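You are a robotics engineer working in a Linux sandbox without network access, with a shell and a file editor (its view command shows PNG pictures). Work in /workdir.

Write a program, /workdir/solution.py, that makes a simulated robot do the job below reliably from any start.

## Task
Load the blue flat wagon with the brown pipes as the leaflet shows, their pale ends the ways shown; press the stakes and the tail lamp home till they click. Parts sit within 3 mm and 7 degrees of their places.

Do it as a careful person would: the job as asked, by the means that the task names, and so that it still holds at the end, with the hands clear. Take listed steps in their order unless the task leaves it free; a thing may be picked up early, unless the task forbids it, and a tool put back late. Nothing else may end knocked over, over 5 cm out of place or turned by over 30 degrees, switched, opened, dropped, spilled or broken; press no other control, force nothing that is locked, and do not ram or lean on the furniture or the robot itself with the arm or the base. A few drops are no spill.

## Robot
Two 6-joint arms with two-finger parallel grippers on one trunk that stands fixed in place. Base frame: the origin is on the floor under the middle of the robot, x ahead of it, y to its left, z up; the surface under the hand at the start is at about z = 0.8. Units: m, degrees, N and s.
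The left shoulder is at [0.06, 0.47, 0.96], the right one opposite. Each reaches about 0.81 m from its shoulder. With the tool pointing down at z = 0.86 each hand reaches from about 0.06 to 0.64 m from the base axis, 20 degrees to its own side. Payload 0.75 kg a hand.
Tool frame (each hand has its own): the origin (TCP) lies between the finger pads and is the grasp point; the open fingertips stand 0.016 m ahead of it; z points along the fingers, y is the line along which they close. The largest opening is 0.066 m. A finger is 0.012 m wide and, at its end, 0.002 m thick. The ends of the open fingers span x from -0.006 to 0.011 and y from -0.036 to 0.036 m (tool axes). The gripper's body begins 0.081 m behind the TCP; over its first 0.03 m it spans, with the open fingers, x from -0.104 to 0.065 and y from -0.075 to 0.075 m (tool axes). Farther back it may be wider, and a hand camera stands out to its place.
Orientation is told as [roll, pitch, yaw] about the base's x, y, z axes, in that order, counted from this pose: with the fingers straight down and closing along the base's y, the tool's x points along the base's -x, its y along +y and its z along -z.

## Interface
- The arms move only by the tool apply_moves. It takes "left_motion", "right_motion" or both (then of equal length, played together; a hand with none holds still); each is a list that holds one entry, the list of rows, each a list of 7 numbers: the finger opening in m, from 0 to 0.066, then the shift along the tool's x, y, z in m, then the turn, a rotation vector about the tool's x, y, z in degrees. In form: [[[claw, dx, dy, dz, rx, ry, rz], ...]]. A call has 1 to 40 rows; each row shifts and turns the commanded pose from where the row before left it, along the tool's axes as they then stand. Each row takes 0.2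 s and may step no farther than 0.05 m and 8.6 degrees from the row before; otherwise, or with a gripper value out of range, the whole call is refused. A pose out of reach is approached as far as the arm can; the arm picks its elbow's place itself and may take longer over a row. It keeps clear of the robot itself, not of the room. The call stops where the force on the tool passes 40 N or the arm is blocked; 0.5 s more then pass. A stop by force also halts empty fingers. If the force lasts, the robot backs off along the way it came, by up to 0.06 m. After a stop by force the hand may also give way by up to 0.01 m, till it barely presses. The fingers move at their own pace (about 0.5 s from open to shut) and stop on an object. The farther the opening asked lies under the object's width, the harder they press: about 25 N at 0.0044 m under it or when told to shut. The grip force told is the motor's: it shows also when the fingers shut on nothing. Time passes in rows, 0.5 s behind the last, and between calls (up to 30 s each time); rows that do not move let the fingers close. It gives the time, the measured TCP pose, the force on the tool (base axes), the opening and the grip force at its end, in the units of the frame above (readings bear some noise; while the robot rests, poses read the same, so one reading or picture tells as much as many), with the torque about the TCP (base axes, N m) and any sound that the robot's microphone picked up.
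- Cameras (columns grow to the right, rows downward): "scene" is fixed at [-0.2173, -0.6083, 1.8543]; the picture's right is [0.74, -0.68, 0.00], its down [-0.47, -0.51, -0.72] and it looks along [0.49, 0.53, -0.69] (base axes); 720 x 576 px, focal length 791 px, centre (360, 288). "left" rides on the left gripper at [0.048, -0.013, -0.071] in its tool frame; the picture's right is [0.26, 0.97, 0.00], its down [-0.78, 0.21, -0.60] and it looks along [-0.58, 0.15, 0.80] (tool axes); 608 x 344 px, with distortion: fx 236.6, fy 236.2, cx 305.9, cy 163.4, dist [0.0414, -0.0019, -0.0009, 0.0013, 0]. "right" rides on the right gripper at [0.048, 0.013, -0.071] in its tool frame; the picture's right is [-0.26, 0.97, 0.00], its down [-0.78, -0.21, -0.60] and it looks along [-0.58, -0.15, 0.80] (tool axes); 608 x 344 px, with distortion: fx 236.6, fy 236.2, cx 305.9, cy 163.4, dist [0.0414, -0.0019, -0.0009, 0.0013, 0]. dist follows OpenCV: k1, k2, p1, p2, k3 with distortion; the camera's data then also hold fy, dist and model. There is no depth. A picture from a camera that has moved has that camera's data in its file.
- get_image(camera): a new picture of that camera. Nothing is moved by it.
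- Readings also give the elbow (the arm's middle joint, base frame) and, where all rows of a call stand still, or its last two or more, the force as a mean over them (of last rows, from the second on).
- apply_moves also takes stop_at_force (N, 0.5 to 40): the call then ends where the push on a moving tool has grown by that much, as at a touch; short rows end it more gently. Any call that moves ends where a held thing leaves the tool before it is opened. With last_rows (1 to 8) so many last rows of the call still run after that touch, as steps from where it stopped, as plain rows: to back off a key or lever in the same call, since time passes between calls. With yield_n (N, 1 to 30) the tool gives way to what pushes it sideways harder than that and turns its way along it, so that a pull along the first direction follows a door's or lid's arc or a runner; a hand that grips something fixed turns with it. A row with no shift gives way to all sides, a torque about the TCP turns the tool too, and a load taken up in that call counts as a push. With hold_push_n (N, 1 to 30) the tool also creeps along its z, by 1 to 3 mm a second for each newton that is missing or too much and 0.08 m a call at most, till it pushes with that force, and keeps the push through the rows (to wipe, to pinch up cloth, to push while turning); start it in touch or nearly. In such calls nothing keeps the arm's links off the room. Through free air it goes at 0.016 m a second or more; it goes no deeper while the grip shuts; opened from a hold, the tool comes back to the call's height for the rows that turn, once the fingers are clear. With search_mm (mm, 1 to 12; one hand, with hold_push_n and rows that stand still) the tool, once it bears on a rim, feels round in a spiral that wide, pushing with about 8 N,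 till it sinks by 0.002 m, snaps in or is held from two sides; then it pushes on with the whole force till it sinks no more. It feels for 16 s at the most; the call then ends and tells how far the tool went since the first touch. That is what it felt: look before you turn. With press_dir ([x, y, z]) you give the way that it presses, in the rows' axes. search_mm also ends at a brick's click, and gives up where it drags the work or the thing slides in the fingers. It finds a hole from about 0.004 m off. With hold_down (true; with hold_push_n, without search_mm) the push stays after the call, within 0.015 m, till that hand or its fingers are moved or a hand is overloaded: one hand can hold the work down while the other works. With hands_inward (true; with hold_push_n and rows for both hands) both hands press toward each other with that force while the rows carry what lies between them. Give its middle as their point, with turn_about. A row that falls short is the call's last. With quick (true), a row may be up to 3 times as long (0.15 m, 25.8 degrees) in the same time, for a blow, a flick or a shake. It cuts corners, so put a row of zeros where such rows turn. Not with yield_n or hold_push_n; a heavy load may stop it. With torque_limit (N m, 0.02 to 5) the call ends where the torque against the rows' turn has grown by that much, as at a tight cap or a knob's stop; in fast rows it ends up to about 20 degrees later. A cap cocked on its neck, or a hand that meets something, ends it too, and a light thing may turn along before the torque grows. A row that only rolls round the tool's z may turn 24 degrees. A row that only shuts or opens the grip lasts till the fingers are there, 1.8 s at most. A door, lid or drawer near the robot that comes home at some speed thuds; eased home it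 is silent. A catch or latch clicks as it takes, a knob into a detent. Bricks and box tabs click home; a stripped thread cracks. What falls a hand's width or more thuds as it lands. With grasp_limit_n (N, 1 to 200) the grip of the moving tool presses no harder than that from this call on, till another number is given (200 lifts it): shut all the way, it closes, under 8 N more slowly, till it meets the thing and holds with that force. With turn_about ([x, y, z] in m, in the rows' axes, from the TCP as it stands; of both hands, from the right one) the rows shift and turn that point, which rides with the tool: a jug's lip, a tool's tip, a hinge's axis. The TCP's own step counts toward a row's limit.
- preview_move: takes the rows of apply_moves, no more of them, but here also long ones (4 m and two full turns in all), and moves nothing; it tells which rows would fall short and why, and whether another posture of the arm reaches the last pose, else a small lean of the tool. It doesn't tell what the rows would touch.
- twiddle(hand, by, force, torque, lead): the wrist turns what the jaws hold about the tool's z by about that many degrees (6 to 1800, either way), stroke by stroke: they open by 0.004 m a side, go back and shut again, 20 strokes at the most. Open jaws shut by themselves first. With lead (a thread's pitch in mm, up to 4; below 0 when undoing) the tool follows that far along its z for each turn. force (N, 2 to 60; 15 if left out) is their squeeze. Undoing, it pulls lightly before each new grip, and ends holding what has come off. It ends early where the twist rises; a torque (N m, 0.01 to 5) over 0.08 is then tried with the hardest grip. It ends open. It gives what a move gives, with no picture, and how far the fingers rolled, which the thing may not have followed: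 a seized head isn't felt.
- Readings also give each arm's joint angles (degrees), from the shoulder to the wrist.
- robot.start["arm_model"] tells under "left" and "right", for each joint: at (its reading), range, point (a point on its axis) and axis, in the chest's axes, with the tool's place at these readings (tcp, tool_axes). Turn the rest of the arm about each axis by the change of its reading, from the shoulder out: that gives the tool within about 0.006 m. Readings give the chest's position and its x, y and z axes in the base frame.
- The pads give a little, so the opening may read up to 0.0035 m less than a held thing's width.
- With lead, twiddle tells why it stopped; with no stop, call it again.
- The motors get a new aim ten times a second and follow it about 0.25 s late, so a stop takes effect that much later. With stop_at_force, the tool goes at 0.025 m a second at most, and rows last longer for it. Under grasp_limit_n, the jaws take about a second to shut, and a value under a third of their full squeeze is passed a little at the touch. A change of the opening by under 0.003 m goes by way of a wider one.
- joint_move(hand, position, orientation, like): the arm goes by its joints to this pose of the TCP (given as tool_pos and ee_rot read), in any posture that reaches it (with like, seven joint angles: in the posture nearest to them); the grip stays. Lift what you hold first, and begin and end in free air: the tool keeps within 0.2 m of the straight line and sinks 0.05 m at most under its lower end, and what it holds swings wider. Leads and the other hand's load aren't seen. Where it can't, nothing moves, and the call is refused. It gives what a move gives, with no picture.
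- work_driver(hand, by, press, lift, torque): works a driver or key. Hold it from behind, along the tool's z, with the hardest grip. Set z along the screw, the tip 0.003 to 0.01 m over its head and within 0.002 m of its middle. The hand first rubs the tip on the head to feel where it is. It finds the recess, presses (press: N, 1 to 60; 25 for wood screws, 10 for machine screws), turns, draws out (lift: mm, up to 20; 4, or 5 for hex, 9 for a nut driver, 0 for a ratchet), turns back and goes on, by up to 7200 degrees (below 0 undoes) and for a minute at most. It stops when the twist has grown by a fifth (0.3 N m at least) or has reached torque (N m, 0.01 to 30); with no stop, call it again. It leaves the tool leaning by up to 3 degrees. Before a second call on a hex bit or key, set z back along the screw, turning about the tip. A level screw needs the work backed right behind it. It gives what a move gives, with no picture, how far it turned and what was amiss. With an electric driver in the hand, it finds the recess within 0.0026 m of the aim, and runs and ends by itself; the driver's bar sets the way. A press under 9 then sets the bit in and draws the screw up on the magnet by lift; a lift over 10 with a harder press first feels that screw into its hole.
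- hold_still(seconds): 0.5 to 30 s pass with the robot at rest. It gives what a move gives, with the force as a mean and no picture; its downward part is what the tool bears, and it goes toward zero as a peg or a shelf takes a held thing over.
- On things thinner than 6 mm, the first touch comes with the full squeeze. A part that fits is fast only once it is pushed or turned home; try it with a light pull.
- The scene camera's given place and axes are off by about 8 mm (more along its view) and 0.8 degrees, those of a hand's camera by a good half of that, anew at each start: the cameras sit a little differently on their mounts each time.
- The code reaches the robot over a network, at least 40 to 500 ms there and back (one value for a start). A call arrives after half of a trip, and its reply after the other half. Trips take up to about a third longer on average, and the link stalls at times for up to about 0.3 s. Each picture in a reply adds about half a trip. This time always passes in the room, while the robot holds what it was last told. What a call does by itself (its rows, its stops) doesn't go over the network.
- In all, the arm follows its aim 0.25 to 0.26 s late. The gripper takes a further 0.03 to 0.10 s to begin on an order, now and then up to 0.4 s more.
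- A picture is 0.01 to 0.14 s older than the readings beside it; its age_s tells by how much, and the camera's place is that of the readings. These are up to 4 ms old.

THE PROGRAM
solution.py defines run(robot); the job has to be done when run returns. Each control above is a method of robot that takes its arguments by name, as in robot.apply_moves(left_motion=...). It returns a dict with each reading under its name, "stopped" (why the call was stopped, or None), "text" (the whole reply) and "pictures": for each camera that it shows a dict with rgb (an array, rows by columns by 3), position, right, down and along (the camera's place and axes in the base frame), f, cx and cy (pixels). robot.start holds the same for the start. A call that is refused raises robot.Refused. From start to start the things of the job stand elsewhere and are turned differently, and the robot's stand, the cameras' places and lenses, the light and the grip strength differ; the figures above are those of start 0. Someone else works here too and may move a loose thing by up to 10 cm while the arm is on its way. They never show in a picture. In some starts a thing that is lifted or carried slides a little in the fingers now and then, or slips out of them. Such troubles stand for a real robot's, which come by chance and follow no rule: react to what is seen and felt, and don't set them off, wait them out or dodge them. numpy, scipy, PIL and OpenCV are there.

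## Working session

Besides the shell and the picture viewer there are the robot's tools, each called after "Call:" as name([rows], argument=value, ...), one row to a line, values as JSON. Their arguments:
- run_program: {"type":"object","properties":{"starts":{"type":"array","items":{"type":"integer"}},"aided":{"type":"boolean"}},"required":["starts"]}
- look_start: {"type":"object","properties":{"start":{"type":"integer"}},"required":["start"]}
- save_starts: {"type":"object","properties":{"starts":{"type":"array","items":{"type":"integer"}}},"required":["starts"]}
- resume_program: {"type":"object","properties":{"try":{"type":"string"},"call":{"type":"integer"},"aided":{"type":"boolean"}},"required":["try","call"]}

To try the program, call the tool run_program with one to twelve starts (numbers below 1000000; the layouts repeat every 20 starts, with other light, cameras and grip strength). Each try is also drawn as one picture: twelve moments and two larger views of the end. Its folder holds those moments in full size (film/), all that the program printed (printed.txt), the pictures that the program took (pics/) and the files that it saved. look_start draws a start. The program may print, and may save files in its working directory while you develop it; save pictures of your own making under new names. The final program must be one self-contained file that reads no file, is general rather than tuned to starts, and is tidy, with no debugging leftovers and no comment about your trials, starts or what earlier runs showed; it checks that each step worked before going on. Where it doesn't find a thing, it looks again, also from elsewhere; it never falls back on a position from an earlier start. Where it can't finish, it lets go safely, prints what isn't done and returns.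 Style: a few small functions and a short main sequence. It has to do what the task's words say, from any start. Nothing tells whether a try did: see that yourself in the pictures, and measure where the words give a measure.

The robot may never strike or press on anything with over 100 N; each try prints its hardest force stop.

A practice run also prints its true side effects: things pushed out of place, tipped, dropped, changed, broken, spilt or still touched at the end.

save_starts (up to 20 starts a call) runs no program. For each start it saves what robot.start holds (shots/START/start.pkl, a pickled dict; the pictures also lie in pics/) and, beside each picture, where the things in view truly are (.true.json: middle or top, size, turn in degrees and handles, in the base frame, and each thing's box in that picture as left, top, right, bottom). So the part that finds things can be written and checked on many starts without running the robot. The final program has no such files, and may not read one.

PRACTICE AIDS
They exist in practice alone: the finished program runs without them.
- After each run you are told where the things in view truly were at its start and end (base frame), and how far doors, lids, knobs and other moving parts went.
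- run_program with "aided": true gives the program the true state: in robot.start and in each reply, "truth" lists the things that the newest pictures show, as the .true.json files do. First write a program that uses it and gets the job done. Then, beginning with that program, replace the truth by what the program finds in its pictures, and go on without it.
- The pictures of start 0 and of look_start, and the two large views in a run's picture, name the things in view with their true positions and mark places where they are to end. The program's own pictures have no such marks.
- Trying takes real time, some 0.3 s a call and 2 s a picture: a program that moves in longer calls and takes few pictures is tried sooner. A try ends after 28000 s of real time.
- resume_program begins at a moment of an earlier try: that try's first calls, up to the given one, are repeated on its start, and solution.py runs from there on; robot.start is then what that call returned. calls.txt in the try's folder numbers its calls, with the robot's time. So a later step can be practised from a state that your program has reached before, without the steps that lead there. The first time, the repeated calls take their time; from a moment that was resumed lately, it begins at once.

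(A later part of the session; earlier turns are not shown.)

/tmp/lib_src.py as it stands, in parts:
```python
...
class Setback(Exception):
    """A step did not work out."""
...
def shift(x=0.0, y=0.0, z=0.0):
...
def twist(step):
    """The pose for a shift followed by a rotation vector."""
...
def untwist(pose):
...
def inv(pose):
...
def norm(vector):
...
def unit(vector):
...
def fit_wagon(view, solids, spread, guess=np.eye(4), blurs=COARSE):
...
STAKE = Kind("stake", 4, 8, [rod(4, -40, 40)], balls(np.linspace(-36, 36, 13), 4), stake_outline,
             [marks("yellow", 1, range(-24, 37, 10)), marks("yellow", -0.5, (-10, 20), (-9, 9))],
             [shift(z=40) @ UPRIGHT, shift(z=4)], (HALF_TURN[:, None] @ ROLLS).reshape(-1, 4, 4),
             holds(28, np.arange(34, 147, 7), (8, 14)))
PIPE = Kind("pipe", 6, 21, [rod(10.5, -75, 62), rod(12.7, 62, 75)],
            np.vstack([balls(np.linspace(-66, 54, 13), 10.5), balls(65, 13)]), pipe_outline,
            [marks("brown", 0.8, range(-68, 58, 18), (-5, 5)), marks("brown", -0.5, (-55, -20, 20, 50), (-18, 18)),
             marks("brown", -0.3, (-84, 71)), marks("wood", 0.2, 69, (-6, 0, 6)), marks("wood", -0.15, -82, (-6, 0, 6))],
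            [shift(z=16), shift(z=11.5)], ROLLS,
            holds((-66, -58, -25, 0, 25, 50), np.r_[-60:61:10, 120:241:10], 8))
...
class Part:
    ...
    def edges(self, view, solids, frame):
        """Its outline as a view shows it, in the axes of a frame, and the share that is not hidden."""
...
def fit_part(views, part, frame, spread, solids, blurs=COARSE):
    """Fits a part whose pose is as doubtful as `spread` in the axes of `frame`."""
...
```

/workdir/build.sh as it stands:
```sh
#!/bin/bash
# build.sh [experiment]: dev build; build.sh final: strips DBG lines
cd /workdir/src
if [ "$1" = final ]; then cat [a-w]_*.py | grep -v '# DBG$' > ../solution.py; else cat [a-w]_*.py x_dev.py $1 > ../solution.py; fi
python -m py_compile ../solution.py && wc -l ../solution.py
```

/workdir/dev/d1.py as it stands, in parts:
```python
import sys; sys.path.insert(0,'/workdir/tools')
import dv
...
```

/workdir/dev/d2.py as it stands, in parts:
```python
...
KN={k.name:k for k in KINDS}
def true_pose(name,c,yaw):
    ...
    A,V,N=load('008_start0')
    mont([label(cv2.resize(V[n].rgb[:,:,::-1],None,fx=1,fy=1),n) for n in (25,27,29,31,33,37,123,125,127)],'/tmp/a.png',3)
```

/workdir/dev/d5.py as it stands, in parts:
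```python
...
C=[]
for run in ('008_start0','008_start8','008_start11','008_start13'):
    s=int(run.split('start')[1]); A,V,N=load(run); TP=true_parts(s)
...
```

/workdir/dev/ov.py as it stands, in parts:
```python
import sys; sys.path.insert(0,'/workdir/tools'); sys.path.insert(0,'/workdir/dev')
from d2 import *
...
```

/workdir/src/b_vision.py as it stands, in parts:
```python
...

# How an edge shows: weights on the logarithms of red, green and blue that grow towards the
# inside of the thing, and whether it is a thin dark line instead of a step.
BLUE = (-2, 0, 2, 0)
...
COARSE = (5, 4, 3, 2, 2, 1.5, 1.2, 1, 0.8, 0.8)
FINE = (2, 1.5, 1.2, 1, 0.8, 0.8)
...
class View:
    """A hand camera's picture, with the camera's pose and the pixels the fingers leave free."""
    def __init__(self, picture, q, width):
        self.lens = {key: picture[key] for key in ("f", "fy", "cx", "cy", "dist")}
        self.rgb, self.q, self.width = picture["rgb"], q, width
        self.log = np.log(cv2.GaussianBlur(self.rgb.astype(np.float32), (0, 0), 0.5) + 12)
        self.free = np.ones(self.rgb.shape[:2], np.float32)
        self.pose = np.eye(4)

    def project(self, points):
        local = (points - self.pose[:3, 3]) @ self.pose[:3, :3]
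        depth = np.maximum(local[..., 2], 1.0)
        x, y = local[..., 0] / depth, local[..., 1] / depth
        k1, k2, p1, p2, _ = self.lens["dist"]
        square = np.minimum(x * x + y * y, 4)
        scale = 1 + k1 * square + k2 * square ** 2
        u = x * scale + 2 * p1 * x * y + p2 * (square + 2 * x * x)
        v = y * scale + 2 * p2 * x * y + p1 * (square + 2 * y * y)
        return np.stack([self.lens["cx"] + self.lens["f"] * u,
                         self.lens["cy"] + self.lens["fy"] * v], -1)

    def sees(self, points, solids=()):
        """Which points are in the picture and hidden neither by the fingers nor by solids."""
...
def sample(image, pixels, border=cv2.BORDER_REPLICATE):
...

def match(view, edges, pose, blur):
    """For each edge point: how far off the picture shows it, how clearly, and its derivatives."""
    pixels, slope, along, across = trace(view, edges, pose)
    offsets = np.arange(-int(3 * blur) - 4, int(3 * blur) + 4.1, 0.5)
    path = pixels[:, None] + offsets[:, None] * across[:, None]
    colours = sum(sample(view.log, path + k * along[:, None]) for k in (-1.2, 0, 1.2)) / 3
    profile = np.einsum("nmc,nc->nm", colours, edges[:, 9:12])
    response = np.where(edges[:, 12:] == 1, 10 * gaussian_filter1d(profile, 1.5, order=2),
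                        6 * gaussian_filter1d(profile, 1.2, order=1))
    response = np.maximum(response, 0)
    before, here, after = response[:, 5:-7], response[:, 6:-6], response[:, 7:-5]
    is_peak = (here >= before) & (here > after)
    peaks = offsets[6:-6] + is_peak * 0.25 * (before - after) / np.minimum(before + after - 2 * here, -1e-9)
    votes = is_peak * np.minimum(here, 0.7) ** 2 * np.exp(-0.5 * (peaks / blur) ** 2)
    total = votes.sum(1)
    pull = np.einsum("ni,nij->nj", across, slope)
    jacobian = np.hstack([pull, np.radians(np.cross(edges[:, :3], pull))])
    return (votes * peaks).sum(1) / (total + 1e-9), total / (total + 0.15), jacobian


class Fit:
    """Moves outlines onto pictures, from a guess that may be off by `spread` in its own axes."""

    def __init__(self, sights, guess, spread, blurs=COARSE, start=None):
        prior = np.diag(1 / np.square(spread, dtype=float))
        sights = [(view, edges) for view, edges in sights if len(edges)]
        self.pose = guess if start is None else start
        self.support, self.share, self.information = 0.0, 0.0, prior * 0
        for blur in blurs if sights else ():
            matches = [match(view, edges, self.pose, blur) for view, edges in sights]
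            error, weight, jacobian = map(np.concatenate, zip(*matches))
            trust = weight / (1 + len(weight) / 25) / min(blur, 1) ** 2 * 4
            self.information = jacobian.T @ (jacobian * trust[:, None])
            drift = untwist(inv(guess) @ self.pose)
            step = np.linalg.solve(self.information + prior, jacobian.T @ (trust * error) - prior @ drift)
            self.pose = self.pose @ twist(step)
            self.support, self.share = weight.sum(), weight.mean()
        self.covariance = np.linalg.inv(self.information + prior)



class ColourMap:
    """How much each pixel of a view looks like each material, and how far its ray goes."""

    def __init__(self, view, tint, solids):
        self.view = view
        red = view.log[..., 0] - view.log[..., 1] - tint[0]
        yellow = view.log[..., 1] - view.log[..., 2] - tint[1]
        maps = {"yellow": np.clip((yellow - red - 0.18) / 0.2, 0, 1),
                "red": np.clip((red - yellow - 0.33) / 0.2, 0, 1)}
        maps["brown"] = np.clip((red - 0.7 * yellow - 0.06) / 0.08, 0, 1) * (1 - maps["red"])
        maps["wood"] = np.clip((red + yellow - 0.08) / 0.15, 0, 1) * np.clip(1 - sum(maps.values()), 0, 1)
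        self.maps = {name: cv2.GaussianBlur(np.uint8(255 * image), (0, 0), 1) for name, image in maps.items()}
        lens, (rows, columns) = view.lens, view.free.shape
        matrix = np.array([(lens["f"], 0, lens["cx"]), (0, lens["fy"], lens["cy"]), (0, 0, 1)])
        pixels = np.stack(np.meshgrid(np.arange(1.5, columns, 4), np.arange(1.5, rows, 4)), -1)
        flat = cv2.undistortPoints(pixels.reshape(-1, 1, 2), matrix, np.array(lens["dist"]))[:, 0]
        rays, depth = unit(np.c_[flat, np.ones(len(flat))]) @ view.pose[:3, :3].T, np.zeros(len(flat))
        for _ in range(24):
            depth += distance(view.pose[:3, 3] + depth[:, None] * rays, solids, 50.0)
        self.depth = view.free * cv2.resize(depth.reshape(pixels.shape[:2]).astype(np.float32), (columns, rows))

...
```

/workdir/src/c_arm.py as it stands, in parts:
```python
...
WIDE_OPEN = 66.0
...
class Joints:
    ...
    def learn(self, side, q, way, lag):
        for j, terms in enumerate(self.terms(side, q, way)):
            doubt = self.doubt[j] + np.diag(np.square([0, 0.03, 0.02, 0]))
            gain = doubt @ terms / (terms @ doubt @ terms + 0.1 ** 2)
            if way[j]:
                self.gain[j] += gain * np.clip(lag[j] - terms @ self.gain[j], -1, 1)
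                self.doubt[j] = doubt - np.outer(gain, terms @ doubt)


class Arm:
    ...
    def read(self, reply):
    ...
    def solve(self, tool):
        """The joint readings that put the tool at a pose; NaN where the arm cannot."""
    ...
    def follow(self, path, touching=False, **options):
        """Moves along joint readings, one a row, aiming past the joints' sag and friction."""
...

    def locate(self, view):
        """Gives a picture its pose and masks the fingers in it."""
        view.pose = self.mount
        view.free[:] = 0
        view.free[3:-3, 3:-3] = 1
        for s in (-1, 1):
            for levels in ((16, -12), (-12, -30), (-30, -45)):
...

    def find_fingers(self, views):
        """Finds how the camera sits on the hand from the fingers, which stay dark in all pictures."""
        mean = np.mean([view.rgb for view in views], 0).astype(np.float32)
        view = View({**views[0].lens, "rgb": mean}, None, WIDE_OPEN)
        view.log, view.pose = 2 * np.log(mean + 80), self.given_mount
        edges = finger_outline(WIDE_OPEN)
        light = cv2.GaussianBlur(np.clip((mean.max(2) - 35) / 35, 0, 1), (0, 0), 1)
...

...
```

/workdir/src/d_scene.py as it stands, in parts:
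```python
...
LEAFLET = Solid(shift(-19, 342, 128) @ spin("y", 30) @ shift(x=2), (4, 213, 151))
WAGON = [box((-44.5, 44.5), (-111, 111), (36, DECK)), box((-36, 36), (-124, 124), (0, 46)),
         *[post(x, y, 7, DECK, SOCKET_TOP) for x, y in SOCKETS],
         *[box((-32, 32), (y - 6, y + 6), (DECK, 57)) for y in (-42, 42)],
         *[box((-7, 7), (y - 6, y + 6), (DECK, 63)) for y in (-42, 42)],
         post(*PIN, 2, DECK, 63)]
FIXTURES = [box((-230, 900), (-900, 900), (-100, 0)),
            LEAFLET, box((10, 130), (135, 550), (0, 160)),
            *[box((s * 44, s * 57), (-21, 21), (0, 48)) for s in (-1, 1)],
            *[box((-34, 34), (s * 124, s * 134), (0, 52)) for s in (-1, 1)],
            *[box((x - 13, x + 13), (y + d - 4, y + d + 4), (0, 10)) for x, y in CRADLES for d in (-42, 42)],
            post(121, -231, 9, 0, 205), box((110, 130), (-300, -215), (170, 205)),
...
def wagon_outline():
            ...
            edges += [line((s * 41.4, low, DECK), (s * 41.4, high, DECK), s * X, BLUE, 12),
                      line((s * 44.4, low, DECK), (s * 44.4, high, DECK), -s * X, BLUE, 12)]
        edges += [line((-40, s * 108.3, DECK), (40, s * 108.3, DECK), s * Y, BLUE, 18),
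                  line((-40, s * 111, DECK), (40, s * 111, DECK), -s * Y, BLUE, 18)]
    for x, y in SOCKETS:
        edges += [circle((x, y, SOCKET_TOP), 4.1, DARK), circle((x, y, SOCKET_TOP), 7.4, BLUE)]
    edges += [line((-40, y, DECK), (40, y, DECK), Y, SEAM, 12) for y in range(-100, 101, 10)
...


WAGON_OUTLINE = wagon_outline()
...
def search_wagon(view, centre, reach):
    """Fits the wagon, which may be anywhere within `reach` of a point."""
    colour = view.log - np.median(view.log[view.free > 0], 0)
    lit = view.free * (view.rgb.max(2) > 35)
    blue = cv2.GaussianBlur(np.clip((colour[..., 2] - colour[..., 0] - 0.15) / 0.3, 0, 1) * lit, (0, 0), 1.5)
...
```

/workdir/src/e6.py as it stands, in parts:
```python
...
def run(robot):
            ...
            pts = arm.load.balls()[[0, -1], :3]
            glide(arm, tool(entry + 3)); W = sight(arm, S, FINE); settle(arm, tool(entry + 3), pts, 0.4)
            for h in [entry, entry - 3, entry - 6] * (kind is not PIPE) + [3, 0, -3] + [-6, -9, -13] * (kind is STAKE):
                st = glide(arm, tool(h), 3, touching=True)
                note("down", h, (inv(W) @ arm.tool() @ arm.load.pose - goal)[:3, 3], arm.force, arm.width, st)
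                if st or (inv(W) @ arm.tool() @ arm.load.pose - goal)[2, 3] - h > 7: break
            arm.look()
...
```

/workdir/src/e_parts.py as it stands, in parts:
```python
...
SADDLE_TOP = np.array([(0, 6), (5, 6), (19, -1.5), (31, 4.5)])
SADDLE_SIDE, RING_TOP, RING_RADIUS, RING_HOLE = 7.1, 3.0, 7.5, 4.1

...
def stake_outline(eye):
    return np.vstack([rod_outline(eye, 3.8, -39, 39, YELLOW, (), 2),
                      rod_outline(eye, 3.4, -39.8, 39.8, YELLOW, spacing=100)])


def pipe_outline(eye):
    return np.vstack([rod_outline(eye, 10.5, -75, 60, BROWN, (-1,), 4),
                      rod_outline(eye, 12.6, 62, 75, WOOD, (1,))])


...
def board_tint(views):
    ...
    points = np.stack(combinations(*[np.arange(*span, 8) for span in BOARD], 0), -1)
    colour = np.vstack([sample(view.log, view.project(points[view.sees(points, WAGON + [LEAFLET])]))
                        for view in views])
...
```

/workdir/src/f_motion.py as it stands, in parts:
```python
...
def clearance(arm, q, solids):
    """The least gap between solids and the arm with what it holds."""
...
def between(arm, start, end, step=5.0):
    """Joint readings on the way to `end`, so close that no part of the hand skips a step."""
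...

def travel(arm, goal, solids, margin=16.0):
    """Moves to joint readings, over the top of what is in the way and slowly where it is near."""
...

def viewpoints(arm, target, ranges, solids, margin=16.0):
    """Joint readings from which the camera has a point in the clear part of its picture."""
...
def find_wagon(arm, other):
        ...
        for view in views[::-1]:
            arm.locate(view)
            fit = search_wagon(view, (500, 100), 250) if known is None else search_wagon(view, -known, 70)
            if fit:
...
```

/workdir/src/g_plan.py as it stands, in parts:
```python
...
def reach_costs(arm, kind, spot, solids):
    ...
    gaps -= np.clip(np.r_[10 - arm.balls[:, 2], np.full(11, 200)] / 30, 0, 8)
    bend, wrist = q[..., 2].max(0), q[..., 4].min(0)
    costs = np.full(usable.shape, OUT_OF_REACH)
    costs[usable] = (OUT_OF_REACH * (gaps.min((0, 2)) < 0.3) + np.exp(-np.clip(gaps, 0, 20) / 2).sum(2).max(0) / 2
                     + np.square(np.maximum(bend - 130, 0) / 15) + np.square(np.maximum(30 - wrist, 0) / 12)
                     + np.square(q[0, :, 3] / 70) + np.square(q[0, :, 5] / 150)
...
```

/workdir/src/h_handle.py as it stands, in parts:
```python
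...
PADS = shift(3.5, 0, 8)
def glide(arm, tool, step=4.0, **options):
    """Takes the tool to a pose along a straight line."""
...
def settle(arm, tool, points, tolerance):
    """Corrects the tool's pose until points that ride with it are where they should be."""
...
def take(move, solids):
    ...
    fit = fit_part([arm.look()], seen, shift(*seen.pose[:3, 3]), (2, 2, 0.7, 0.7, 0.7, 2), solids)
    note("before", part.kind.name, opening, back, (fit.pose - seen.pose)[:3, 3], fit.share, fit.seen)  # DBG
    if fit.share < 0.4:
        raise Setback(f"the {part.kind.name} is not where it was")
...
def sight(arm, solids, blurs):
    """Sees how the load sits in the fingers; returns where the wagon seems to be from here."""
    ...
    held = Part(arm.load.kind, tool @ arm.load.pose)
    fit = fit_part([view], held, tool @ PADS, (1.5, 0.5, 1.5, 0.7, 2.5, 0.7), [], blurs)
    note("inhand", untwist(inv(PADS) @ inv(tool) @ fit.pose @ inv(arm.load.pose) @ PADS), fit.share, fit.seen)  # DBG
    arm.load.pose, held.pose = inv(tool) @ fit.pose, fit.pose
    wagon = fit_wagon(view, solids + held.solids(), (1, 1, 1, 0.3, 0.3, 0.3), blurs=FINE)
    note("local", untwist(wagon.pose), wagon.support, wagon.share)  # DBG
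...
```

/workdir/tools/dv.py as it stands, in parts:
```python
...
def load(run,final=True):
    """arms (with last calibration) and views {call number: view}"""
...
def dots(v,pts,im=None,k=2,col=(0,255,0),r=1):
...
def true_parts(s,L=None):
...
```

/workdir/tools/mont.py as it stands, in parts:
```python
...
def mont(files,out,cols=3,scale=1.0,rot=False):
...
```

```bash
cd /workdir && python - <<'E'
p='src/b_vision.py'; s=open(p).read()
a=s.index('class Fit:'); b=s.index('class ColourMap')
s=s[:a]+'''class Fit:
    """Moves outlines onto pictures, from a guess that may be off by `spread` in its own axes.

    Blur makes things look a little fatter or thinner than they are; that is fitted too.
    """

    def __init__(self, sights, guess, spread, blurs=COARSE, start=None):
        prior = np.diag(1 / np.square([*spread, 0.7]))
        sights = [(view, edges) for view, edges in sights if len(edges)]
        self.pose = guess if start is None else start
        self.support, self.share, self.thinning, information = 0.0, 0.0, 0.0, 0.0
        for blur in blurs if sights else ():
            matches = [match(view, edges, self.pose, blur, self.thinning) for view, edges in sights]
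            error, weight, jacobian = map(np.concatenate, zip(*matches))
            trust = weight / (1 + len(weight) / 25) / min(blur, 1) ** 2 * 4
            information = jacobian.T @ (jacobian * trust[:, None])
            drift = np.r_[untwist(inv(guess) @ self.pose), self.thinning]
            step = np.linalg.solve(information + prior, jacobian.T @ (trust * error) - prior @ drift)
            self.pose, self.thinning = self.pose @ twist(step[:6]), np.clip(self.thinning + step[6], -1.2, 1.2)
            self.support, self.share = weight.sum(), weight.mean()
        self.covariance = np.linalg.inv(information + prior)[:6, :6]


'''+s[b:]
s=s.replace("def match(view, edges, pose, blur):","def match(view, edges, pose, blur, thinning):")
s=s.replace("    path = pixels[:, None] + offsets[:, None] * across[:, None]\n","    is_step = 1 - edges[:, 12:]\n    path = pixels[:, None] + (offsets + thinning * is_step)[..., None] * across[:, None]\n")
s=s.replace('''np.where(edges[:, 12:] == 1, 10 * gaussian_filter1d(profile, 1.5, order=2),
                        6 * gaussian_filter1d(profile, 1.2, order=1))''','''np.where(is_step, 6 * gaussian_filter1d(profile, 1.2, order=1),
                        10 * gaussian_filter1d(profile, 1.5, order=2))''')
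s=s.replace("np.radians(np.cross(edges[:, :3], pull))])","np.radians(np.cross(edges[:, :3], pull)), is_step])")
open(p,'w').write(s)
p='src/c_arm.py'; s=open(p).read()
s=s.replace("def locate(self, view):","def locate(self, view, fingers=(-1, 1)):").replace('''        view.free[3:-3, 3:-3] = 1
        for s in (-1, 1):''','''        view.free[3:-3, 3:-3] = 1
        for s in fingers:''')
s=s.replace("[0, 0.03, 0.02, 0]","[0, 0.02, 0.015, 0]").replace("terms + 0.1 ** 2","terms + 0.2 ** 2")
open(p,'w').write(s)
p='src/h_handle.py'; s=open(p).read()
s=s.replace('''    fit = fit_part([view], held, tool @ PADS,''','''    arm.locate(view, [arm.side])
    fit = fit_part([view], held, tool @ PADS,''').replace('''    wagon = fit_wagon(view, solids + held''','''    arm.locate(view)
    wagon = fit_wagon(view, solids + held''').replace("fit.share, fit.seen)  # DBG\n    arm.load","fit.share, fit.seen, fit.thinning)  # DBG\n    arm.load")
open(p,'w').write(s)
p='src/g_plan.py'; s=open(p).read()
s=s.replace("bend, wrist = q[..., 2].max(0), q[..., 4].min(0)","bend, wrist = q[..., 2].min(0), q[..., 4].min(0)").replace("np.maximum(bend - 130, 0) / 15","np.maximum(60 - bend, 0) / 15")
open(p,'w').write(s)
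p='src/f_motion.py'; s=open(p).read()
a=s.index('def travel('); b=s.index('def viewpoints')
s=s[:a]+'''def route(arm, goal, solids, margin):
    """A way to joint readings, over the top of what is in the way, and the gaps along it."""
    ends = np.array([arm.q, goal])
    end_gaps, end_places = clearance(arm, ends, solids) - 1.5, arm.tool(ends)[:, :3, 3]

    def lack(start, end):
        path = between(arm, start, end)
        from_ends = norm(arm.tool(path)[:, None, :3, 3] - end_places)
        wanted = np.minimum(margin, (end_gaps + 0.15 * from_ends).min(1))
        return max((wanted - clearance(arm, path, solids)).max(), 0)

    def ways_out(q):
        tool = arm.tool(q)
        inward = unit((arm.errors[:3] - tool[:3, 3]) * (1, 1, 0))
        vias = [arm.solve(shift(*(length * unit(Z + aside))) @ tool)
                for length in (30, 65, 110, 170) for aside in (0 * X, 0.6 * inward, -0.6 * X)]
        return [(q, 0)] + [(via, lack(q, via)) for via in vias if not np.isnan(via[0])]

    least, best = margin / 2, None
    for (first, out), (second, into) in sorted(itertools.product(ways_out(arm.q), ways_out(goal)), key=lambda pair: norm(
            np.diff([arm.q, pair[0][0], pair[1][0], goal], axis=0)).sum()):
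        if max(out, into) < least and max(out, into, middle := lack(first, second)) < least:
            least, best = max(out, into, middle), (arm.q, first, second, goal)
    if best is None:
        raise Setback("there is no free way")
    path = np.vstack([between(arm, start, end) for start, end in zip(best, best[1:])])
    return path, clearance(arm, path, solids)


def travel(arm, goal, solids, margin=16.0):
    """Moves to joint readings, slowly where things are near."""
    if np.isnan(goal[0]):
        raise Setback("the place is out of reach")
    path, gaps = route(arm, goal, solids, margin)
    rows, index = [], 0
    while index < len(path) - 1:
        ahead = gaps[max(index - 4, 0):index + 10].min()
        index += int(np.clip(min(ahead / 4, (len(path) - index) / 2), 1, 7))
        rows.append(path[min(index, len(path) - 1)])
    return arm.follow(np.array(rows))


'''+s[b:]
open(p,'w').write(s)
p='src/e6.py'; s=open(p).read()
s=s.replace("glide(arm, tool(entry + 3)); W = sight(arm, S, FINE); settle(arm, tool(entry + 3), pts, 0.4)","glide(arm, tool(entry + 5)); W = sight(arm, S, FINE)")
s=s.replace("[entry, entry - 3, entry - 6] * (kind is not PIPE) + [3, 0, -3] + [-6, -9, -13] * (kind is STAKE)","[entry + 1.5, entry - 2, entry - 5] * (kind is not PIPE) + [3, 0, -3] + [-6, -9] * (kind is STAKE)")
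s=s.replace("                if st or","                if arm.reply.get('heard') or st or")
open(p,'w').write(s)
E
cat > dev/d6.py <<'E'
import sys; sys.path.insert(0,'/workdir/tools'); sys.path.insert(0,'/workdir/dev')
from d2 import *
A,V,N=load('010_start3'); arm=A['left']; O={r[1]:r for r in N if r[0]=='overlay'}
H=twist([r for r in N if r[0]=='PLAN'][0][-1]); ims=[]
for n in (67,69):
    v=V[n]; arm.locate(v,[arm.side]); tool=arm.tool(v.q); held=Part(STAKE,tool@H)
    f=fit_part([v],held,tool@PADS,(1.5,.5,1.5,.7,2.5,.7),[])
    print(untwist(inv(PADS)@inv(tool)@f.pose@inv(H)@PADS),f.share,f.thinning)
    ims.append(dots(v,Part(STAKE,f.pose).edges(v,[],np.eye(4))[0][:,:3],k=4)[:700,1000:1500])
mont(ims,'/tmp/a.png',2)
E
python dev/d6.py; python dev/d1.py 008_start0 | awk '{printf "%s;", $0} END {print ""}' | sed 's/  */ /g; s/score/s/g; s/share/sh/g'; ./build.sh e6.py
```

```text
[ 1.    0.24 -0.04  0.04  3.62 -0.01] 0.7192633540743018 0.6658417754848254
[ 0.94  0.23 -0.11  0.03  3.64 -0.01] 0.7275286989866367 0.655384946006712
 stake [-0.1 0.8 1. ] 1.0 s 0.95 sh 0.59 seen 0.95; stake [-0.2 1.4 0.5] 1.1 s 0.93 sh 0.63 seen 0.89; stake [-0.5 -0.2 0.7] 2.2 s 0.90 sh 0.56 seen 0.88; stake [0. 1.8 1. ] 1.1 s 0.89 sh 0.60 seen 0.92; pipe [0.4 0.7 0.5] 0.1 s 0.84 sh 0.69 seen 1.00; pipe [0.4 0.9 0.8] 0.0 s 0.82 sh 0.72 seen 0.88; pipe [0.3 0.7 0.6] 0.1 s 0.82 sh 0.71 seen 1.00; pipe [0.2 1. 0.4] 0.1 s 0.79 sh 0.68 seen 1.00; pipe [0.4 0.8 0.9] 0.1 s 0.78 sh 0.70 seen 1.00; pipe [0.2 0.8 0.4] -0.1 s 0.77 sh 0.69 seen 1.00; saddle [0.4 1.7 1.3] 0.1 s 0.93 sh 0.60 seen 1.00; saddle [0.5 1.1 1.9] 0.3 s 0.93 sh 0.58 seen 1.00; saddle [0.7 1.4 1.8] -0.1 s 0.89 sh 0.65 seen 0.98; saddle [0.3 1. 1.1] 0.2 s 0.85 sh 0.64 seen 1.00; lamp [-0.2 1.1 0.5] 0.3 s 1.04 sh 0.72 seen 0.68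;008_start0 29 3.1 8.4;
1193 ../solution.py
```

View /tmp/a.png

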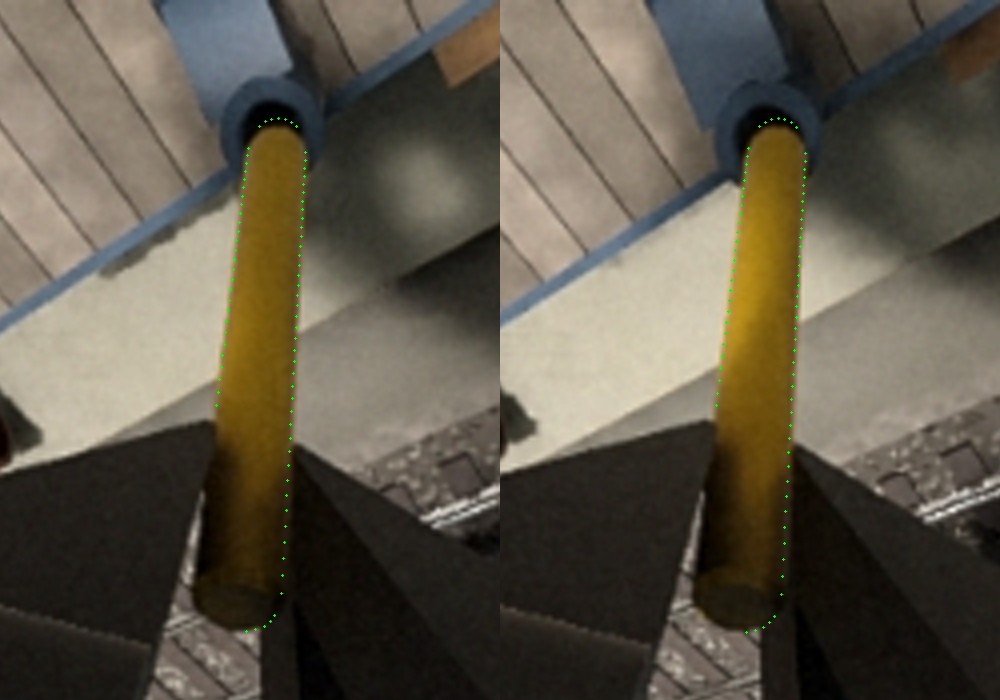

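```bash
cd /workdir && python - <<'E'
p='src/b_vision.py'; s=open(p).read()
s=s.replace("weights on the logarithms of red, green and blue that grow towards the\n# inside of the thing, and whether it is a thin dark line instead of a step.","weights on the relative rise of red, green and blue towards the inside of\n# the thing, and whether it is a thin dark line instead of a step.")
s=s.replace('''        self.rgb, self.q, self.width = picture["rgb"], q, width
        self.log = np.log(cv2.GaussianBlur(self.rgb.astype(np.float32), (0, 0), 0.5) + 12)
''','''        self.rgb, self.q, self.width = picture["rgb"], q, width
''')
s=s.replace('''    def project(self, points):''','''    def logarithm(self):
        return np.log(cv2.GaussianBlur(self.rgb.astype(np.float32), (0, 0), 0.5) + 12)

    def project(self, points):''')
a=s.index('    offsets = np.arange(-int(3 * blur)'); b=s.index('    is_peak =')
s=s[:a]+'''    offsets = np.arange(-int(3 * blur) - 4, int(3 * blur) + 4.1, 0.5)
    is_step = 1 - edges[:, 12:]
    path = pixels[:, None] + (offsets + thinning * is_step)[..., None] * across[:, None]
    colours = np.mean([sample(view.rgb, path + k * along[:, None]) for k in (-1.2, 0, 1.2)], 0) + 12
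    rise = np.where(is_step[..., None], 6 * gaussian_filter1d(colours, 1.5, 1, order=1),
                    11 * gaussian_filter1d(colours, 1.7, 1, order=2))
    level = gaussian_filter1d(colours, 1.5, 1)
    response = np.maximum(np.einsum("nmc,nc->nm", 2 * rise[:, 5:-5] / (level[:, :-10] + level[:, 10:]), edges[:, 9:12]), 0)
    before, here, after = response[:, :-2], response[:, 1:-1], response[:, 2:]
'''+s[b:]
s=s.replace('''        red = view.log[..., 0] - view.log[..., 1] - tint[0]
        yellow = view.log[..., 1] - view.log[..., 2] - tint[1]
''','''        red, yellow = np.moveaxis(-np.diff(view.logarithm()) - tint, -1, 0)
''')
open(p,'w').write(s)
p='src/c_arm.py'; s=open(p).read()
s=s.replace('''        view = View({**views[0].lens, "rgb": mean}, None, WIDE_OPEN)
        view.log, view.pose = 2 * np.log(mean + 80), self.given_mount
''','''        view = View({**views[0].lens, "rgb": np.minimum(mean, 130) + 25}, None, WIDE_OPEN)
        view.pose = self.given_mount
''')
open(p,'w').write(s)
p='src/d_scene.py'; s=open(p).read()
s=s.replace("    colour = view.log - np.median(view.log[view.free > 0], 0)\n","    colour = view.logarithm()\n    colour -= np.median(colour[view.free > 0], 0)\n")
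open(p,'w').write(s)
p='src/e_parts.py'; s=open(p).read()
s=s.replace("sample(view.log, ","sample(view.logarithm(), ")
open(p,'w').write(s)
E
cat > dev/d7.py <<'E'
import sys; sys.path.insert(0,'/workdir/tools'); sys.path.insert(0,'/workdir/dev')
import dv
from d2 import *
R={}; SH=[]; TH=[]
for run in ('008_start0','008_start8','008_start11','008_start13','010_start3'):
    s=int(run.split('start')[1]); A,V,N=load(run); TP=true_parts(s)
    for h,a in A.items():
        vs=[v for v in V.values() if v.arm==h][:2]
        if vs:
            m0=a.mount; dv.note=lambda k,*r: print(run,*r,end=' ') if k=='fingers' else None; a.find_fingers(vs); print(untwist(inv(m0)@a.mount)); a.mount=m0
    def acc(v,e,f,keyf):
        err,w,J=match(v,e,f.pose,1.0,0); mm=err/norm(J[:,:3])
        for ee,m,ww,px in zip(e,mm,w,err): R.setdefault(keyf(ee),[]).append((m,ww,px))
    for v in list(V.values())[3:]:
        if v.width<60: continue
        f=fit_wagon(v,WAGON+[LEAFLET],(3,3,3,1,1,1),blurs=FINE)
        if f.support>100 and norm(v.pose[:3,3])<300:
            e=WAGON_OUTLINE[v.sees(WAGON_OUTLINE[:,:3],WAGON+[LEAFLET])]; SH.append(f.share); TH.append(f.thinning)
            def kf(e):
                if e[12]: return('w','seam',int(np.sign(e[1])))
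                if e[2]>60: return('w','sock',round(norm(abs(e[:2])-(38,42)),1))
                if e[2]>52: return('w','disc')
                return('w','x',round(e[0],1)) if abs(e[4])>.9 else('w','y',round(e[1],1))
            acc(v,e,f,kf)
        for name,c,yaw,t in TP:
            k=KN[name]; c=c+(0,1,0); pose=true_pose(name,c,yaw)
            if norm(v.pose[:3,3]-c)>240 or (run[:3]=='010' and v.n>57): continue
            f=fit_part([v],Part(k,pose),shift(*c),(2,2,0.2,0.2,0.2,1),WAGON+FIXTURES,FINE)
            if f.seen<0.5 or f.share<0.4: continue
            e=Part(k,f.pose).edges(v,WAGON+FIXTURES,f.pose)[0]
            if name=='saddle': kf=lambda ee:(name,'side' if abs(ee[0])<31 and abs(abs(ee[1])-SADDLE_SIDE)<.01 else 'hole' if ee[9]<0 else 'rim', ee[2]<-5.9)
            else: kf=lambda ee:(name,'side' if abs(ee[3])>.9 else 'end',int(ee[0]>(61 if name=='pipe' else 0)))
            acc(v,e,f,kf)
print(np.mean(SH),np.mean(TH),np.std(TH))
for k in sorted(R,key=str):
    a=np.array(R[k]); g=a[:,1]>.4
    print(*k,len(a),'in %.2f sd %.2f w %.2f'%(np.average(a[:,0],weights=a[:,1]),a[g,0].std(),a[:,1].mean()),end=' | ')
E
python dev/d7.py; python dev/d6.py
```

```text
008_start0 left [ 6.19 -3.04 -5.75  0.22  0.19  0.65] 0.7576156670932632 [-0.19  0.    0.    0.    0.1  -0.02]
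008_start0 right [-1.67  1.39  5.44 -0.08 -0.06  0.08] 0.7621472211252189 [ 0.06 -0.17  0.15 -0.06 -0.04 -0.01]
008_start8 left [ 6.65  0.09 -5.83 -0.05 -0.04  0.26] 0.7611756308919357 [-0.06 -0.15  0.41  0.06  0.05  0.01]
008_start8 right [ 5.46  0.34 -3.66  0.18  0.27 -0.05] 0.7614325652260465 [-0.05 -0.19  0.43  0.04  0.02 -0.02]
008_start11 left [ 0.82 -8.01 -1.18  0.58  0.18  0.22] 0.7614700330878321 [-0.08 -0.15  0.25 -0.01  0.03 -0.02]
008_start13 left [ 1.51 -2.07  3.63 -0.17  0.17  0.07] 0.7577660326319944 [-0.12 -0.08  0.2   0.02  0.07 -0.01]
008_start13 right [ 0.18 -2.1  -1.   -0.47 -0.07  0.2 ] 0.7620045463334283 [-0.02 -0.09  0.1  -0.03  0.   -0.01]
010_start3 left [ 4.11 -0.81 -0.07  0.14 -0.19 -0.03] 0.7572068331812989 [-0.16 -0.04  0.29  0.09  0.1  -0.  ]
010_start3 right [-2.79  1.62  1.01 -0.14 -0.19  0.01] 0.760483309788732 [-0.04  0.07 -0.15  0.    0.01 -0.04]
0.642026862487397 -0.08618722609707799 0.12297906368076286
lamp end 0 37 in -0.07 sd 0.06 w 0.28 | lamp end 1 88 in 0.06 sd 0.15 w 0.76 | lamp side 1 8 in -0.23 sd 0.10 w 0.76 | pipe end 0 405 in 0.16 sd 0.36 w 0.72 | pipe end 1 373 in 0.17 sd 0.38 w 0.60 | pipe side 0 2855 in 0.08 sd 0.25 w 0.75 | pipe side 1 280 in -0.09 sd 0.52 w 0.61 | saddle hole False 2249 in -0.24 sd 0.42 w 0.72 | saddle rim False 1036 in -0.20 sd 0.28 w 0.67 | saddle rim True 531 in 0.47 sd 0.72 w 0.44 | saddle side False 1456 in 0.44 sd 0.42 w 0.61 | saddle side True 894 in 0.52 sd 0.44 w 0.62 | stake end 0 74 in 0.37 sd 0.18 w 0.24 | stake end 1 356 in 0.06 sd 0.33 w 0.63 | stake side 0 1199 in 0.03 sd 0.53 w 0.54 | stake side 1 1172 in 0.20 sd 0.31 w 0.68 | w disc 550 in 0.00 sd 0.28 w 0.74 | w seam -1 3599 in -0.02 sd 0.34 w 0.73 | w seam 0 451 in -0.23 sd 0.17 w 0.76 | w seam 1 2838 in 0.01 sd 0.28 w 0.73 | w sock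 4.1 2661 in -0.10 sd 0.27 w 0.75 | w sock 7.4 2640 in -0.09 sd 0.36 w 0.43 | w x -41.4 1106 in -0.03 sd 0.20 w 0.69 | w x -44.4 1097 in -0.12 sd 0.34 w 0.52 | w x 41.4 1067 in -0.01 sd 0.31 w 0.66 | w x 44.4 1023 in -0.13 sd 0.35 w 0.63 | w y -108.3 499 in -0.33 sd 0.44 w 0.56 | w y -111.0 498 in -0.13 sd 0.45 w 0.51 | w y 108.3 274 in -0.20 sd 0.29 w 0.62 | w y 111.0 258 in -0.03 sd 0.43 w 0.49 | [ 0.88  0.19 -0.12 -0.34  2.09  0.08] 0.7098422832575737 0.12820855100068537
[ 0.78  0.2  -0.03 -0.35  2.15  0.09] 0.725701102475862 0.042496310969093204
```

```bash
cd /workdir && sed -i 's/7.1, 3.0, 7.5, 4.1/6.6, 3.0, 7.4, 4.35/; s/rod_outline(eye, 3.8, -39/rod_outline(eye, 3.7, -39/; s/rod_outline(eye, 10.5, -75/rod_outline(eye, 10.45, -75/' src/e_parts.py && sed -i 's/np.square(\[\*spread, 0.7\])/np.square([*spread, 0.4])/' src/b_vision.py && sed -i 's/s \* 44.4/s * 44.5/g; s/s \* 108.3/s * 108/g; s/SOCKET_TOP), 4.1, DARK/SOCKET_TOP), 4.2, DARK/; s/SOCKET_TOP), 7.4, BLUE/SOCKET_TOP), 7.5, BLUE/' src/d_scene.py && ./build.sh e6.py
```

```text
1195 ../solution.py
```

Call:
run_program(starts=[3,4], aided=true)

```text
start 3: the program ran to its end; ended at 225 s after 127 calls; force stops 0; side effects: none; picture: runs/011_start3/film.png
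truly, at the start (base frame, m): brown pipe middle [0.28, -0.13, 0.83], turned -90.0 degrees; brown pipe middle [0.327, -0.13, 0.83], turned -90.0 degrees; wooden saddle middle [0.346, 0.174, 0.82], turned 163.0 degrees; wooden saddle middle [0.314, 0.08, 0.82], turned -90.0 degrees; brown pipe middle [0.374, -0.13, 0.83], turned -90.0 degrees; brown pipe middle [0.421, -0.13, 0.83], turned -90.0 degrees; wooden saddle middle [0.314, 0.032, 0.82], turned -90.0 degrees; wooden saddle middle [0.314, -0.016, 0.82], turned -90.0 degrees; brown pipe middle [0.468, -0.13, 0.83], turned -90.0 degrees; brown pipe middle [0.515, -0.13, 0.83], turned -90.0 degrees; yellow stake middle [0.3, 0.325, 0.854], turned -90.0 degrees; yellow stake middle [0.3, 0.279, 0.854], turned -90.0 degrees; yellow stake middle [0.3, 0.233, 0.854], turned -90.0 degrees; yellow stake middle [0.3, 0.187, 0.854], turned -90.0 degrees; red tail lamp middle [0.314, 0.362, 0.826], turned -169.0 degrees; blue flat wagon first wheelset middle [0.442, 0.161, 0.837], turned to -0.0 degrees (shut 0.0, open 360.0)
truly, at the end (base frame, m): brown pipe middle [0.28, -0.13, 0.83], turned -90.0 degrees; brown pipe middle [0.327, -0.13, 0.83], turned -90.0 degrees; wooden saddle middle [0.346, 0.174, 0.82], turned 163.0 degrees; wooden saddle middle [0.314, 0.08, 0.82], turned -90.0 degrees; brown pipe middle [0.374, -0.13, 0.83], turned -90.0 degrees; brown pipe middle [0.421, -0.13, 0.83], turned -90.0 degrees; wooden saddle middle [0.314, 0.032, 0.82], turned -90.0 degrees; wooden saddle middle [0.314, -0.016, 0.82], turned -90.0 degrees; brown pipe middle [0.468, -0.13, 0.83], turned -90.0 degrees; brown pipe middle [0.515, -0.13, 0.83], turned -90.0 degrees; yellow stake middle [0.3, 0.325, 0.854],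 turned -90.0 degrees; yellow stake middle [0.404, 0.053, 0.906], turned -112.0 degrees; yellow stake middle [0.48, 0.052, 0.906], turned -90.0 degrees; yellow stake middle [0.48, 0.136, 0.906], turned -101.0 degrees; red tail lamp middle [0.314, 0.362, 0.826], turned -169.0 degrees; blue flat wagon middle [0.442, 0.096, 0.855], turned -91.0 degrees
truly, parts that move: blue flat wagon first wheelset turns from 0 (shut) to 360 (open) degrees: -0 at the start, -0 to -0 on the way, -0 at the end; blue flat wagon second wheelset turns from 0 (shut) to 360 (open) degrees: 0 at the start, 0 to 0 on the way, 0 at the end; signal lever turns from 0 (shut) to 45 (open) degrees: -0 at the start, -0 to -0 on the way, -0 at the end
Traceback (most recent call last):
  File "solution.py", line 1172, in run
    m = plan(arms, [p for p in parts if p.kind is kind], home, sol); arm = m.arm
  File "solution.py", line 1018, in plan
    kind = parts[0].kind
           ~~~~~^^^
IndexError: list index out of range

225.0 127

start 4: the program ran to its end; ended at 349 s after 205 calls; force stops 0; side effects: none; picture: runs/011_start4/film.png
truly, at the start (base frame, m): brown pipe middle [0.33, -0.13, 0.83], turned -90.0 degrees; brown pipe middle [0.377, -0.13, 0.83], turned -90.0 degrees; wooden saddle middle [0.364, 0.128, 0.82], turned -90.0 degrees; wooden saddle middle [0.364, 0.08, 0.82], turned -90.0 degrees; brown pipe middle [0.424, -0.13, 0.83], turned -90.0 degrees; brown pipe middle [0.471, -0.13, 0.83], turned -90.0 degrees; wooden saddle middle [0.404, 0.036, 0.82], turned 93.0 degrees; wooden saddle middle [0.364, -0.016, 0.82], turned -90.0 degrees; brown pipe middle [0.518, -0.13, 0.83], turned -90.0 degrees; brown pipe middle [0.565, -0.13, 0.83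], turned -90.0 degrees; yellow stake middle [0.35, 0.325, 0.854], turned -90.0 degrees; yellow stake middle [0.35, 0.279, 0.854], turned -90.0 degrees; yellow stake middle [0.35, 0.233, 0.854], turned -90.0 degrees; yellow stake middle [0.35, 0.187, 0.854], turned -90.0 degrees; red tail lamp middle [0.358, 0.455, 0.826], turned -8.0 degrees; blue flat wagon middle [0.492, 0.096, 0.855], turned -90.0 degrees
truly, at the end (base frame, m): brown pipe middle [0.511, 0.093, 0.882], turned -90.0 degrees; brown pipe middle [0.474, 0.092, 0.882], turned -90.0 degrees; wooden saddle middle [0.359, 0.144, 0.82], turned -71.0 degrees; wooden saddle middle [0.364, 0.079, 0.82], turned -91.0 degrees; brown pipe middle [0.424, -0.13, 0.83], turned -90.0 degrees; brown pipe middle [0.471, -0.13, 0.83], turned -90.0 degrees; wooden saddle middle [0.404, 0.036, 0.82], turned 93.0 degrees; wooden saddle middle [0.364, -0.016, 0.82], turned -90.0 degrees; brown pipe middle [0.518, -0.13, 0.83], turned -90.0 degrees; brown pipe middle [0.565, -0.13, 0.83], turned -90.0 degrees; yellow stake middle [0.531, 0.136, 0.906], turned -66.0 degrees; yellow stake middle [0.407, 0.11, 0.818], turned 50.0 degrees; yellow stake middle [0.531, 0.052, 0.907], turned -102.0 degrees; yellow stake middle [0.455, 0.136, 0.906], turned -90.0 degrees; red tail lamp middle [0.358, 0.455, 0.826], turned -8.0 degrees; blue flat wagon middle [0.493, 0.096, 0.855], turned -90.0 degrees
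truly, parts that move: blue flat wagon second wheelset turns from 0 (shut) to 360 (open) degrees: 0 at the start, 0 to 0 on the way, 0 at the end; signal arm turns from 0 (shut) to 45 (open) degrees: -0 at the start, -0 to -0 on the way, -0 at the end; signal lever turns from 0 (shut) to 45 (open) degrees: -0 at the start, -0 to -0 on the way, -0 at the end
Traceback (most recent call last):
  File "solution.py", line 1176, in run
    S = sol(m.part); take(m, S); goal = m.target.pose
                     ~~~~^^^^^^
  File "solution.py", line 1092, in take
    raise Setback(f"the {part.kind.name} is not where it was")
<run_path>.Setback: the saddle is not where it was

348.6 205
```

```bash
cd /workdir; cat > dev/lg.sh <<'E'
#!/bin/bash
# lg.sh run [from] [to]: compact log
awk -v a=${2:-0} -v b=${3:-99999} '$1>=a && $1<=b' /workdir/runs/$1/log.txt | grep -Ev "${X:- (view|wagon|calibrated|search|fingers|settled|lifted) }" | sed -E "s/apply_moves \{'heard': '([a-z ]*)'\}.*/\1/; s/([0-9]\.[0-9])0\b/\1/g; s/\.0\b//g; s/\b0\././g; s/ None//; s/^([0-9]+) [0-9]+ /\1 /" | cut -c1-${W:-150}
E
chmod +x dev/lg.sh; dev/lg.sh 011_start3 | grep -E 'found stake'; dev/lg.sh 011_start4 50 | grep -v found
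```

```text
57 found stake [-142.35 92.18 42.58] [0 0 1] .91 .61 .19
57 found stake [-143.12 180.89 39.37] [.01 .07 1] .84 .52 .88
57 found stake [-142.58 228.44 40.46] [0 .04 1] .8 .3 .75
57 found stake [-142.36 139.66 40.44] [.01 -.05 1] .79 .56 .77
57 found stake [-136.45 222.06 41.35] [-.02 -0 1] .44 .24 .47
57 PLAN stake left 2.12 True [16.65 0 32.72 0 118 0]
59 before stake 66 90 [-3.01 .12 -.47] .76 .45
68 gripped 6.6 32.9 [1.1 -.8 .7]
71 inhand [-.93 -.99 2.1 .15 -.43 -.06] .61 .6 .63
71 local [.06 .9 .04 -.12 .08 .08] 24.45 .58
73 inhand [-.22 -.06 .26 .01 1.3 0] .63 .56 .72
73 local [-.27 .98 -.4 -.14 -.01 .22] 32.83 .58
74 down 13.1 [.49 .98 12.47] [6.4 -6.4 1] 6.6
75 down 9.6 [.17 -.79 11.41] [.3 .6 3.7] 6.6
76 down 6.6 [.96 -1.13 10.6] [-1.5 1.4 5] 6.6
77 down 3 [2.22 -1.84 10.38] [1.3 -.7 7.4] 6.6
83 PLAN stake left .64 True [13.53 0 34.14 0 111 0]
85 before stake 66 90 [-2.27 1.1 -.26] .75 .12
94 gripped 6.6 32.8 [-1.4 -.3 .3]
97 inhand [-2.09 -.95 1.26 .07 .49 -.02] .62 .46 .69
97 local [-.56 .1 .51 .06 -.21 -.05] 48.89 .66
99 inhand [-1.1 -.21 .41 -.59 1.32 .25] .62 .48 .6
99 local [-.78 .17 .38 0 -.16 .17] 54.72 .61
100 down 13.1 [-.29 -.4 12.15] [6.9 -3.7 1.4] 6.6
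101 down 9.6 [.22 -.89 11.07] [1.3 -1.6 1.1] 6.6
102 down 6.6 [1.22 .18 5.72] [.2 -.7 1.6] 6.6
103 down 3 [.84 .66 3.16] [6.6 -3.9 .1] 6.6
104 reply snap
104 down 0 [.39 -.15 .6] [1.5 .2 4.3] 6.6
110 PLAN stake left .31 True [10.27 0 35.17 0 104 0]
112 before stake 66 90 [-.57 -.94 -.24] .74 .16
116 gripped 6.6 32.9 [-1.1 -.2 4.4]
119 inhand [1.19 -.23 2.27 -.48 .81 .11] .63 .28 .52
119 local [.45 .76 .17 .07 .16 .21] 144.96 .55
121 inhand [-.33 .15 .43 .71 .17 -.18] .58 .28 .45
121 local [.28 .92 .25 .06 .11 .22] 156.04 .57
122 down 13.1 [1.02 .2 11.6] [5.5 -5.3 .1] 6.6
123 down 9.6 [1.44 .09 10.22] [2.9 -3.3 -.8] 6.6
124 down 6.6 [1.42 -.12 9.12] [1.7 -1.5 1.5] 6.6
125 down 3 [2.31 -1.79 8.08] [.8 .7 8.6] 6.6
126 down 0 [3.42 -3.18 8.18] [2.7 -2.3 11] 6.6
132 PLAN stake left .13 True [6.91 0 35.79 0 97 0]
134 before stake 66 90 [-.74 .15 -.05] .76 .12
141 gripped 6.9 32.7 [3 .6 -.2]
144 inhand [1.29 1.16 -1.93 .23 .44 -.04] .41 .19 -.12
144 local [-.23 -.01 .04 .06 .06 .17] 171.73 .6
146 inhand [.43 .23 -.17 -.22 -.05 .04] .46 .18 -.07
146 local [-.1 -.21 .13 .08 .07 .19] 167.66 .59
147 down 13.1 [-.28 .55 13.47] [.9 .4 1.3] 6.6
148 down 9.6 [-.62 .05 12.68] [1 .1 5] 6.6
149 down 6.6 [-.12 -.78 6.97] [-.6 -.3 2.1] 6.6
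150 down 3 [-.29 -.78 3.97] [4.6 -4.2 -.5] 6.6
151 reply snap
151 down 0 [-.05 -.75 1.76] [-.8 0 3.8] 6.6
157 PLAN pipe left 9.81 True [26.99 0 -.55 -0 -160 -0]
159 before pipe 66 90 [2.53 .88 -.05] .69 .54
167 gripped 21 33.1 [3.9 -9.1 -.1]
170 inhand [.02 -.22 -1.46 -.21 .73 -.57] .58 .43 -.23
170 local [.82 -.17 -.21 -.04 -.03 .17] 61.51 .58
172 inhand [.9 .01 -.24 .08 -.61 .22] .44 .43 -.36
172 local [1.42 .09 -.12 -.14 -.05 -.01] 43.28 .63
173 down 3 [-1.54 .76 3.84] [-6.9 5.6 1.7] 21
174 down 0 [-1.11 .53 3.57] [-7.6 5.1 3.4] 21
175 down -3 [-.98 .4 3.42] [-2.3 2.5 8.4] 21
181 PLAN pipe left 4.41 True [-61.5 0 19.46 -0 -170 -0]
183 before pipe 66 90 [1.75 .61 -.04] .64 1
189 gripped 21 33 [3 -5.1 .3]
192 inhand [-.19 .34 -1.23 .04 .88 .29] .54 .94 -.79
192 local [.44 .11 -.17 -.03 .02 .02] 62.86 .43
194 inhand [.61 -.29 -1 -.09 .24 -.45] .33 .92 -.23
194 local [-.22 -.64 -.53 -.09 .09 .27] 57.23 .55
195 down 3 [.46 .2 4.49] [1 .1 2.1] 21
196 down 0 [.81 -.91 4.19] [-2.7 3.9 3.9] 21
197 down -3 [1.29 -1.4 3.48] [-2.2 1.9 7] 21
203 PLAN saddle left 3.52 True [3.5 0 11.5 -0 -155 -0]
205 before saddle 66 90 [-3.04 -1.2 -.46] .12 .51
```

```bash
cd /workdir && python dev/ov.py 011_start4 3 1.6 110 0 510 300 -- 73 78 121 127 146 172 194 198 205
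```

```text
(no output)
```

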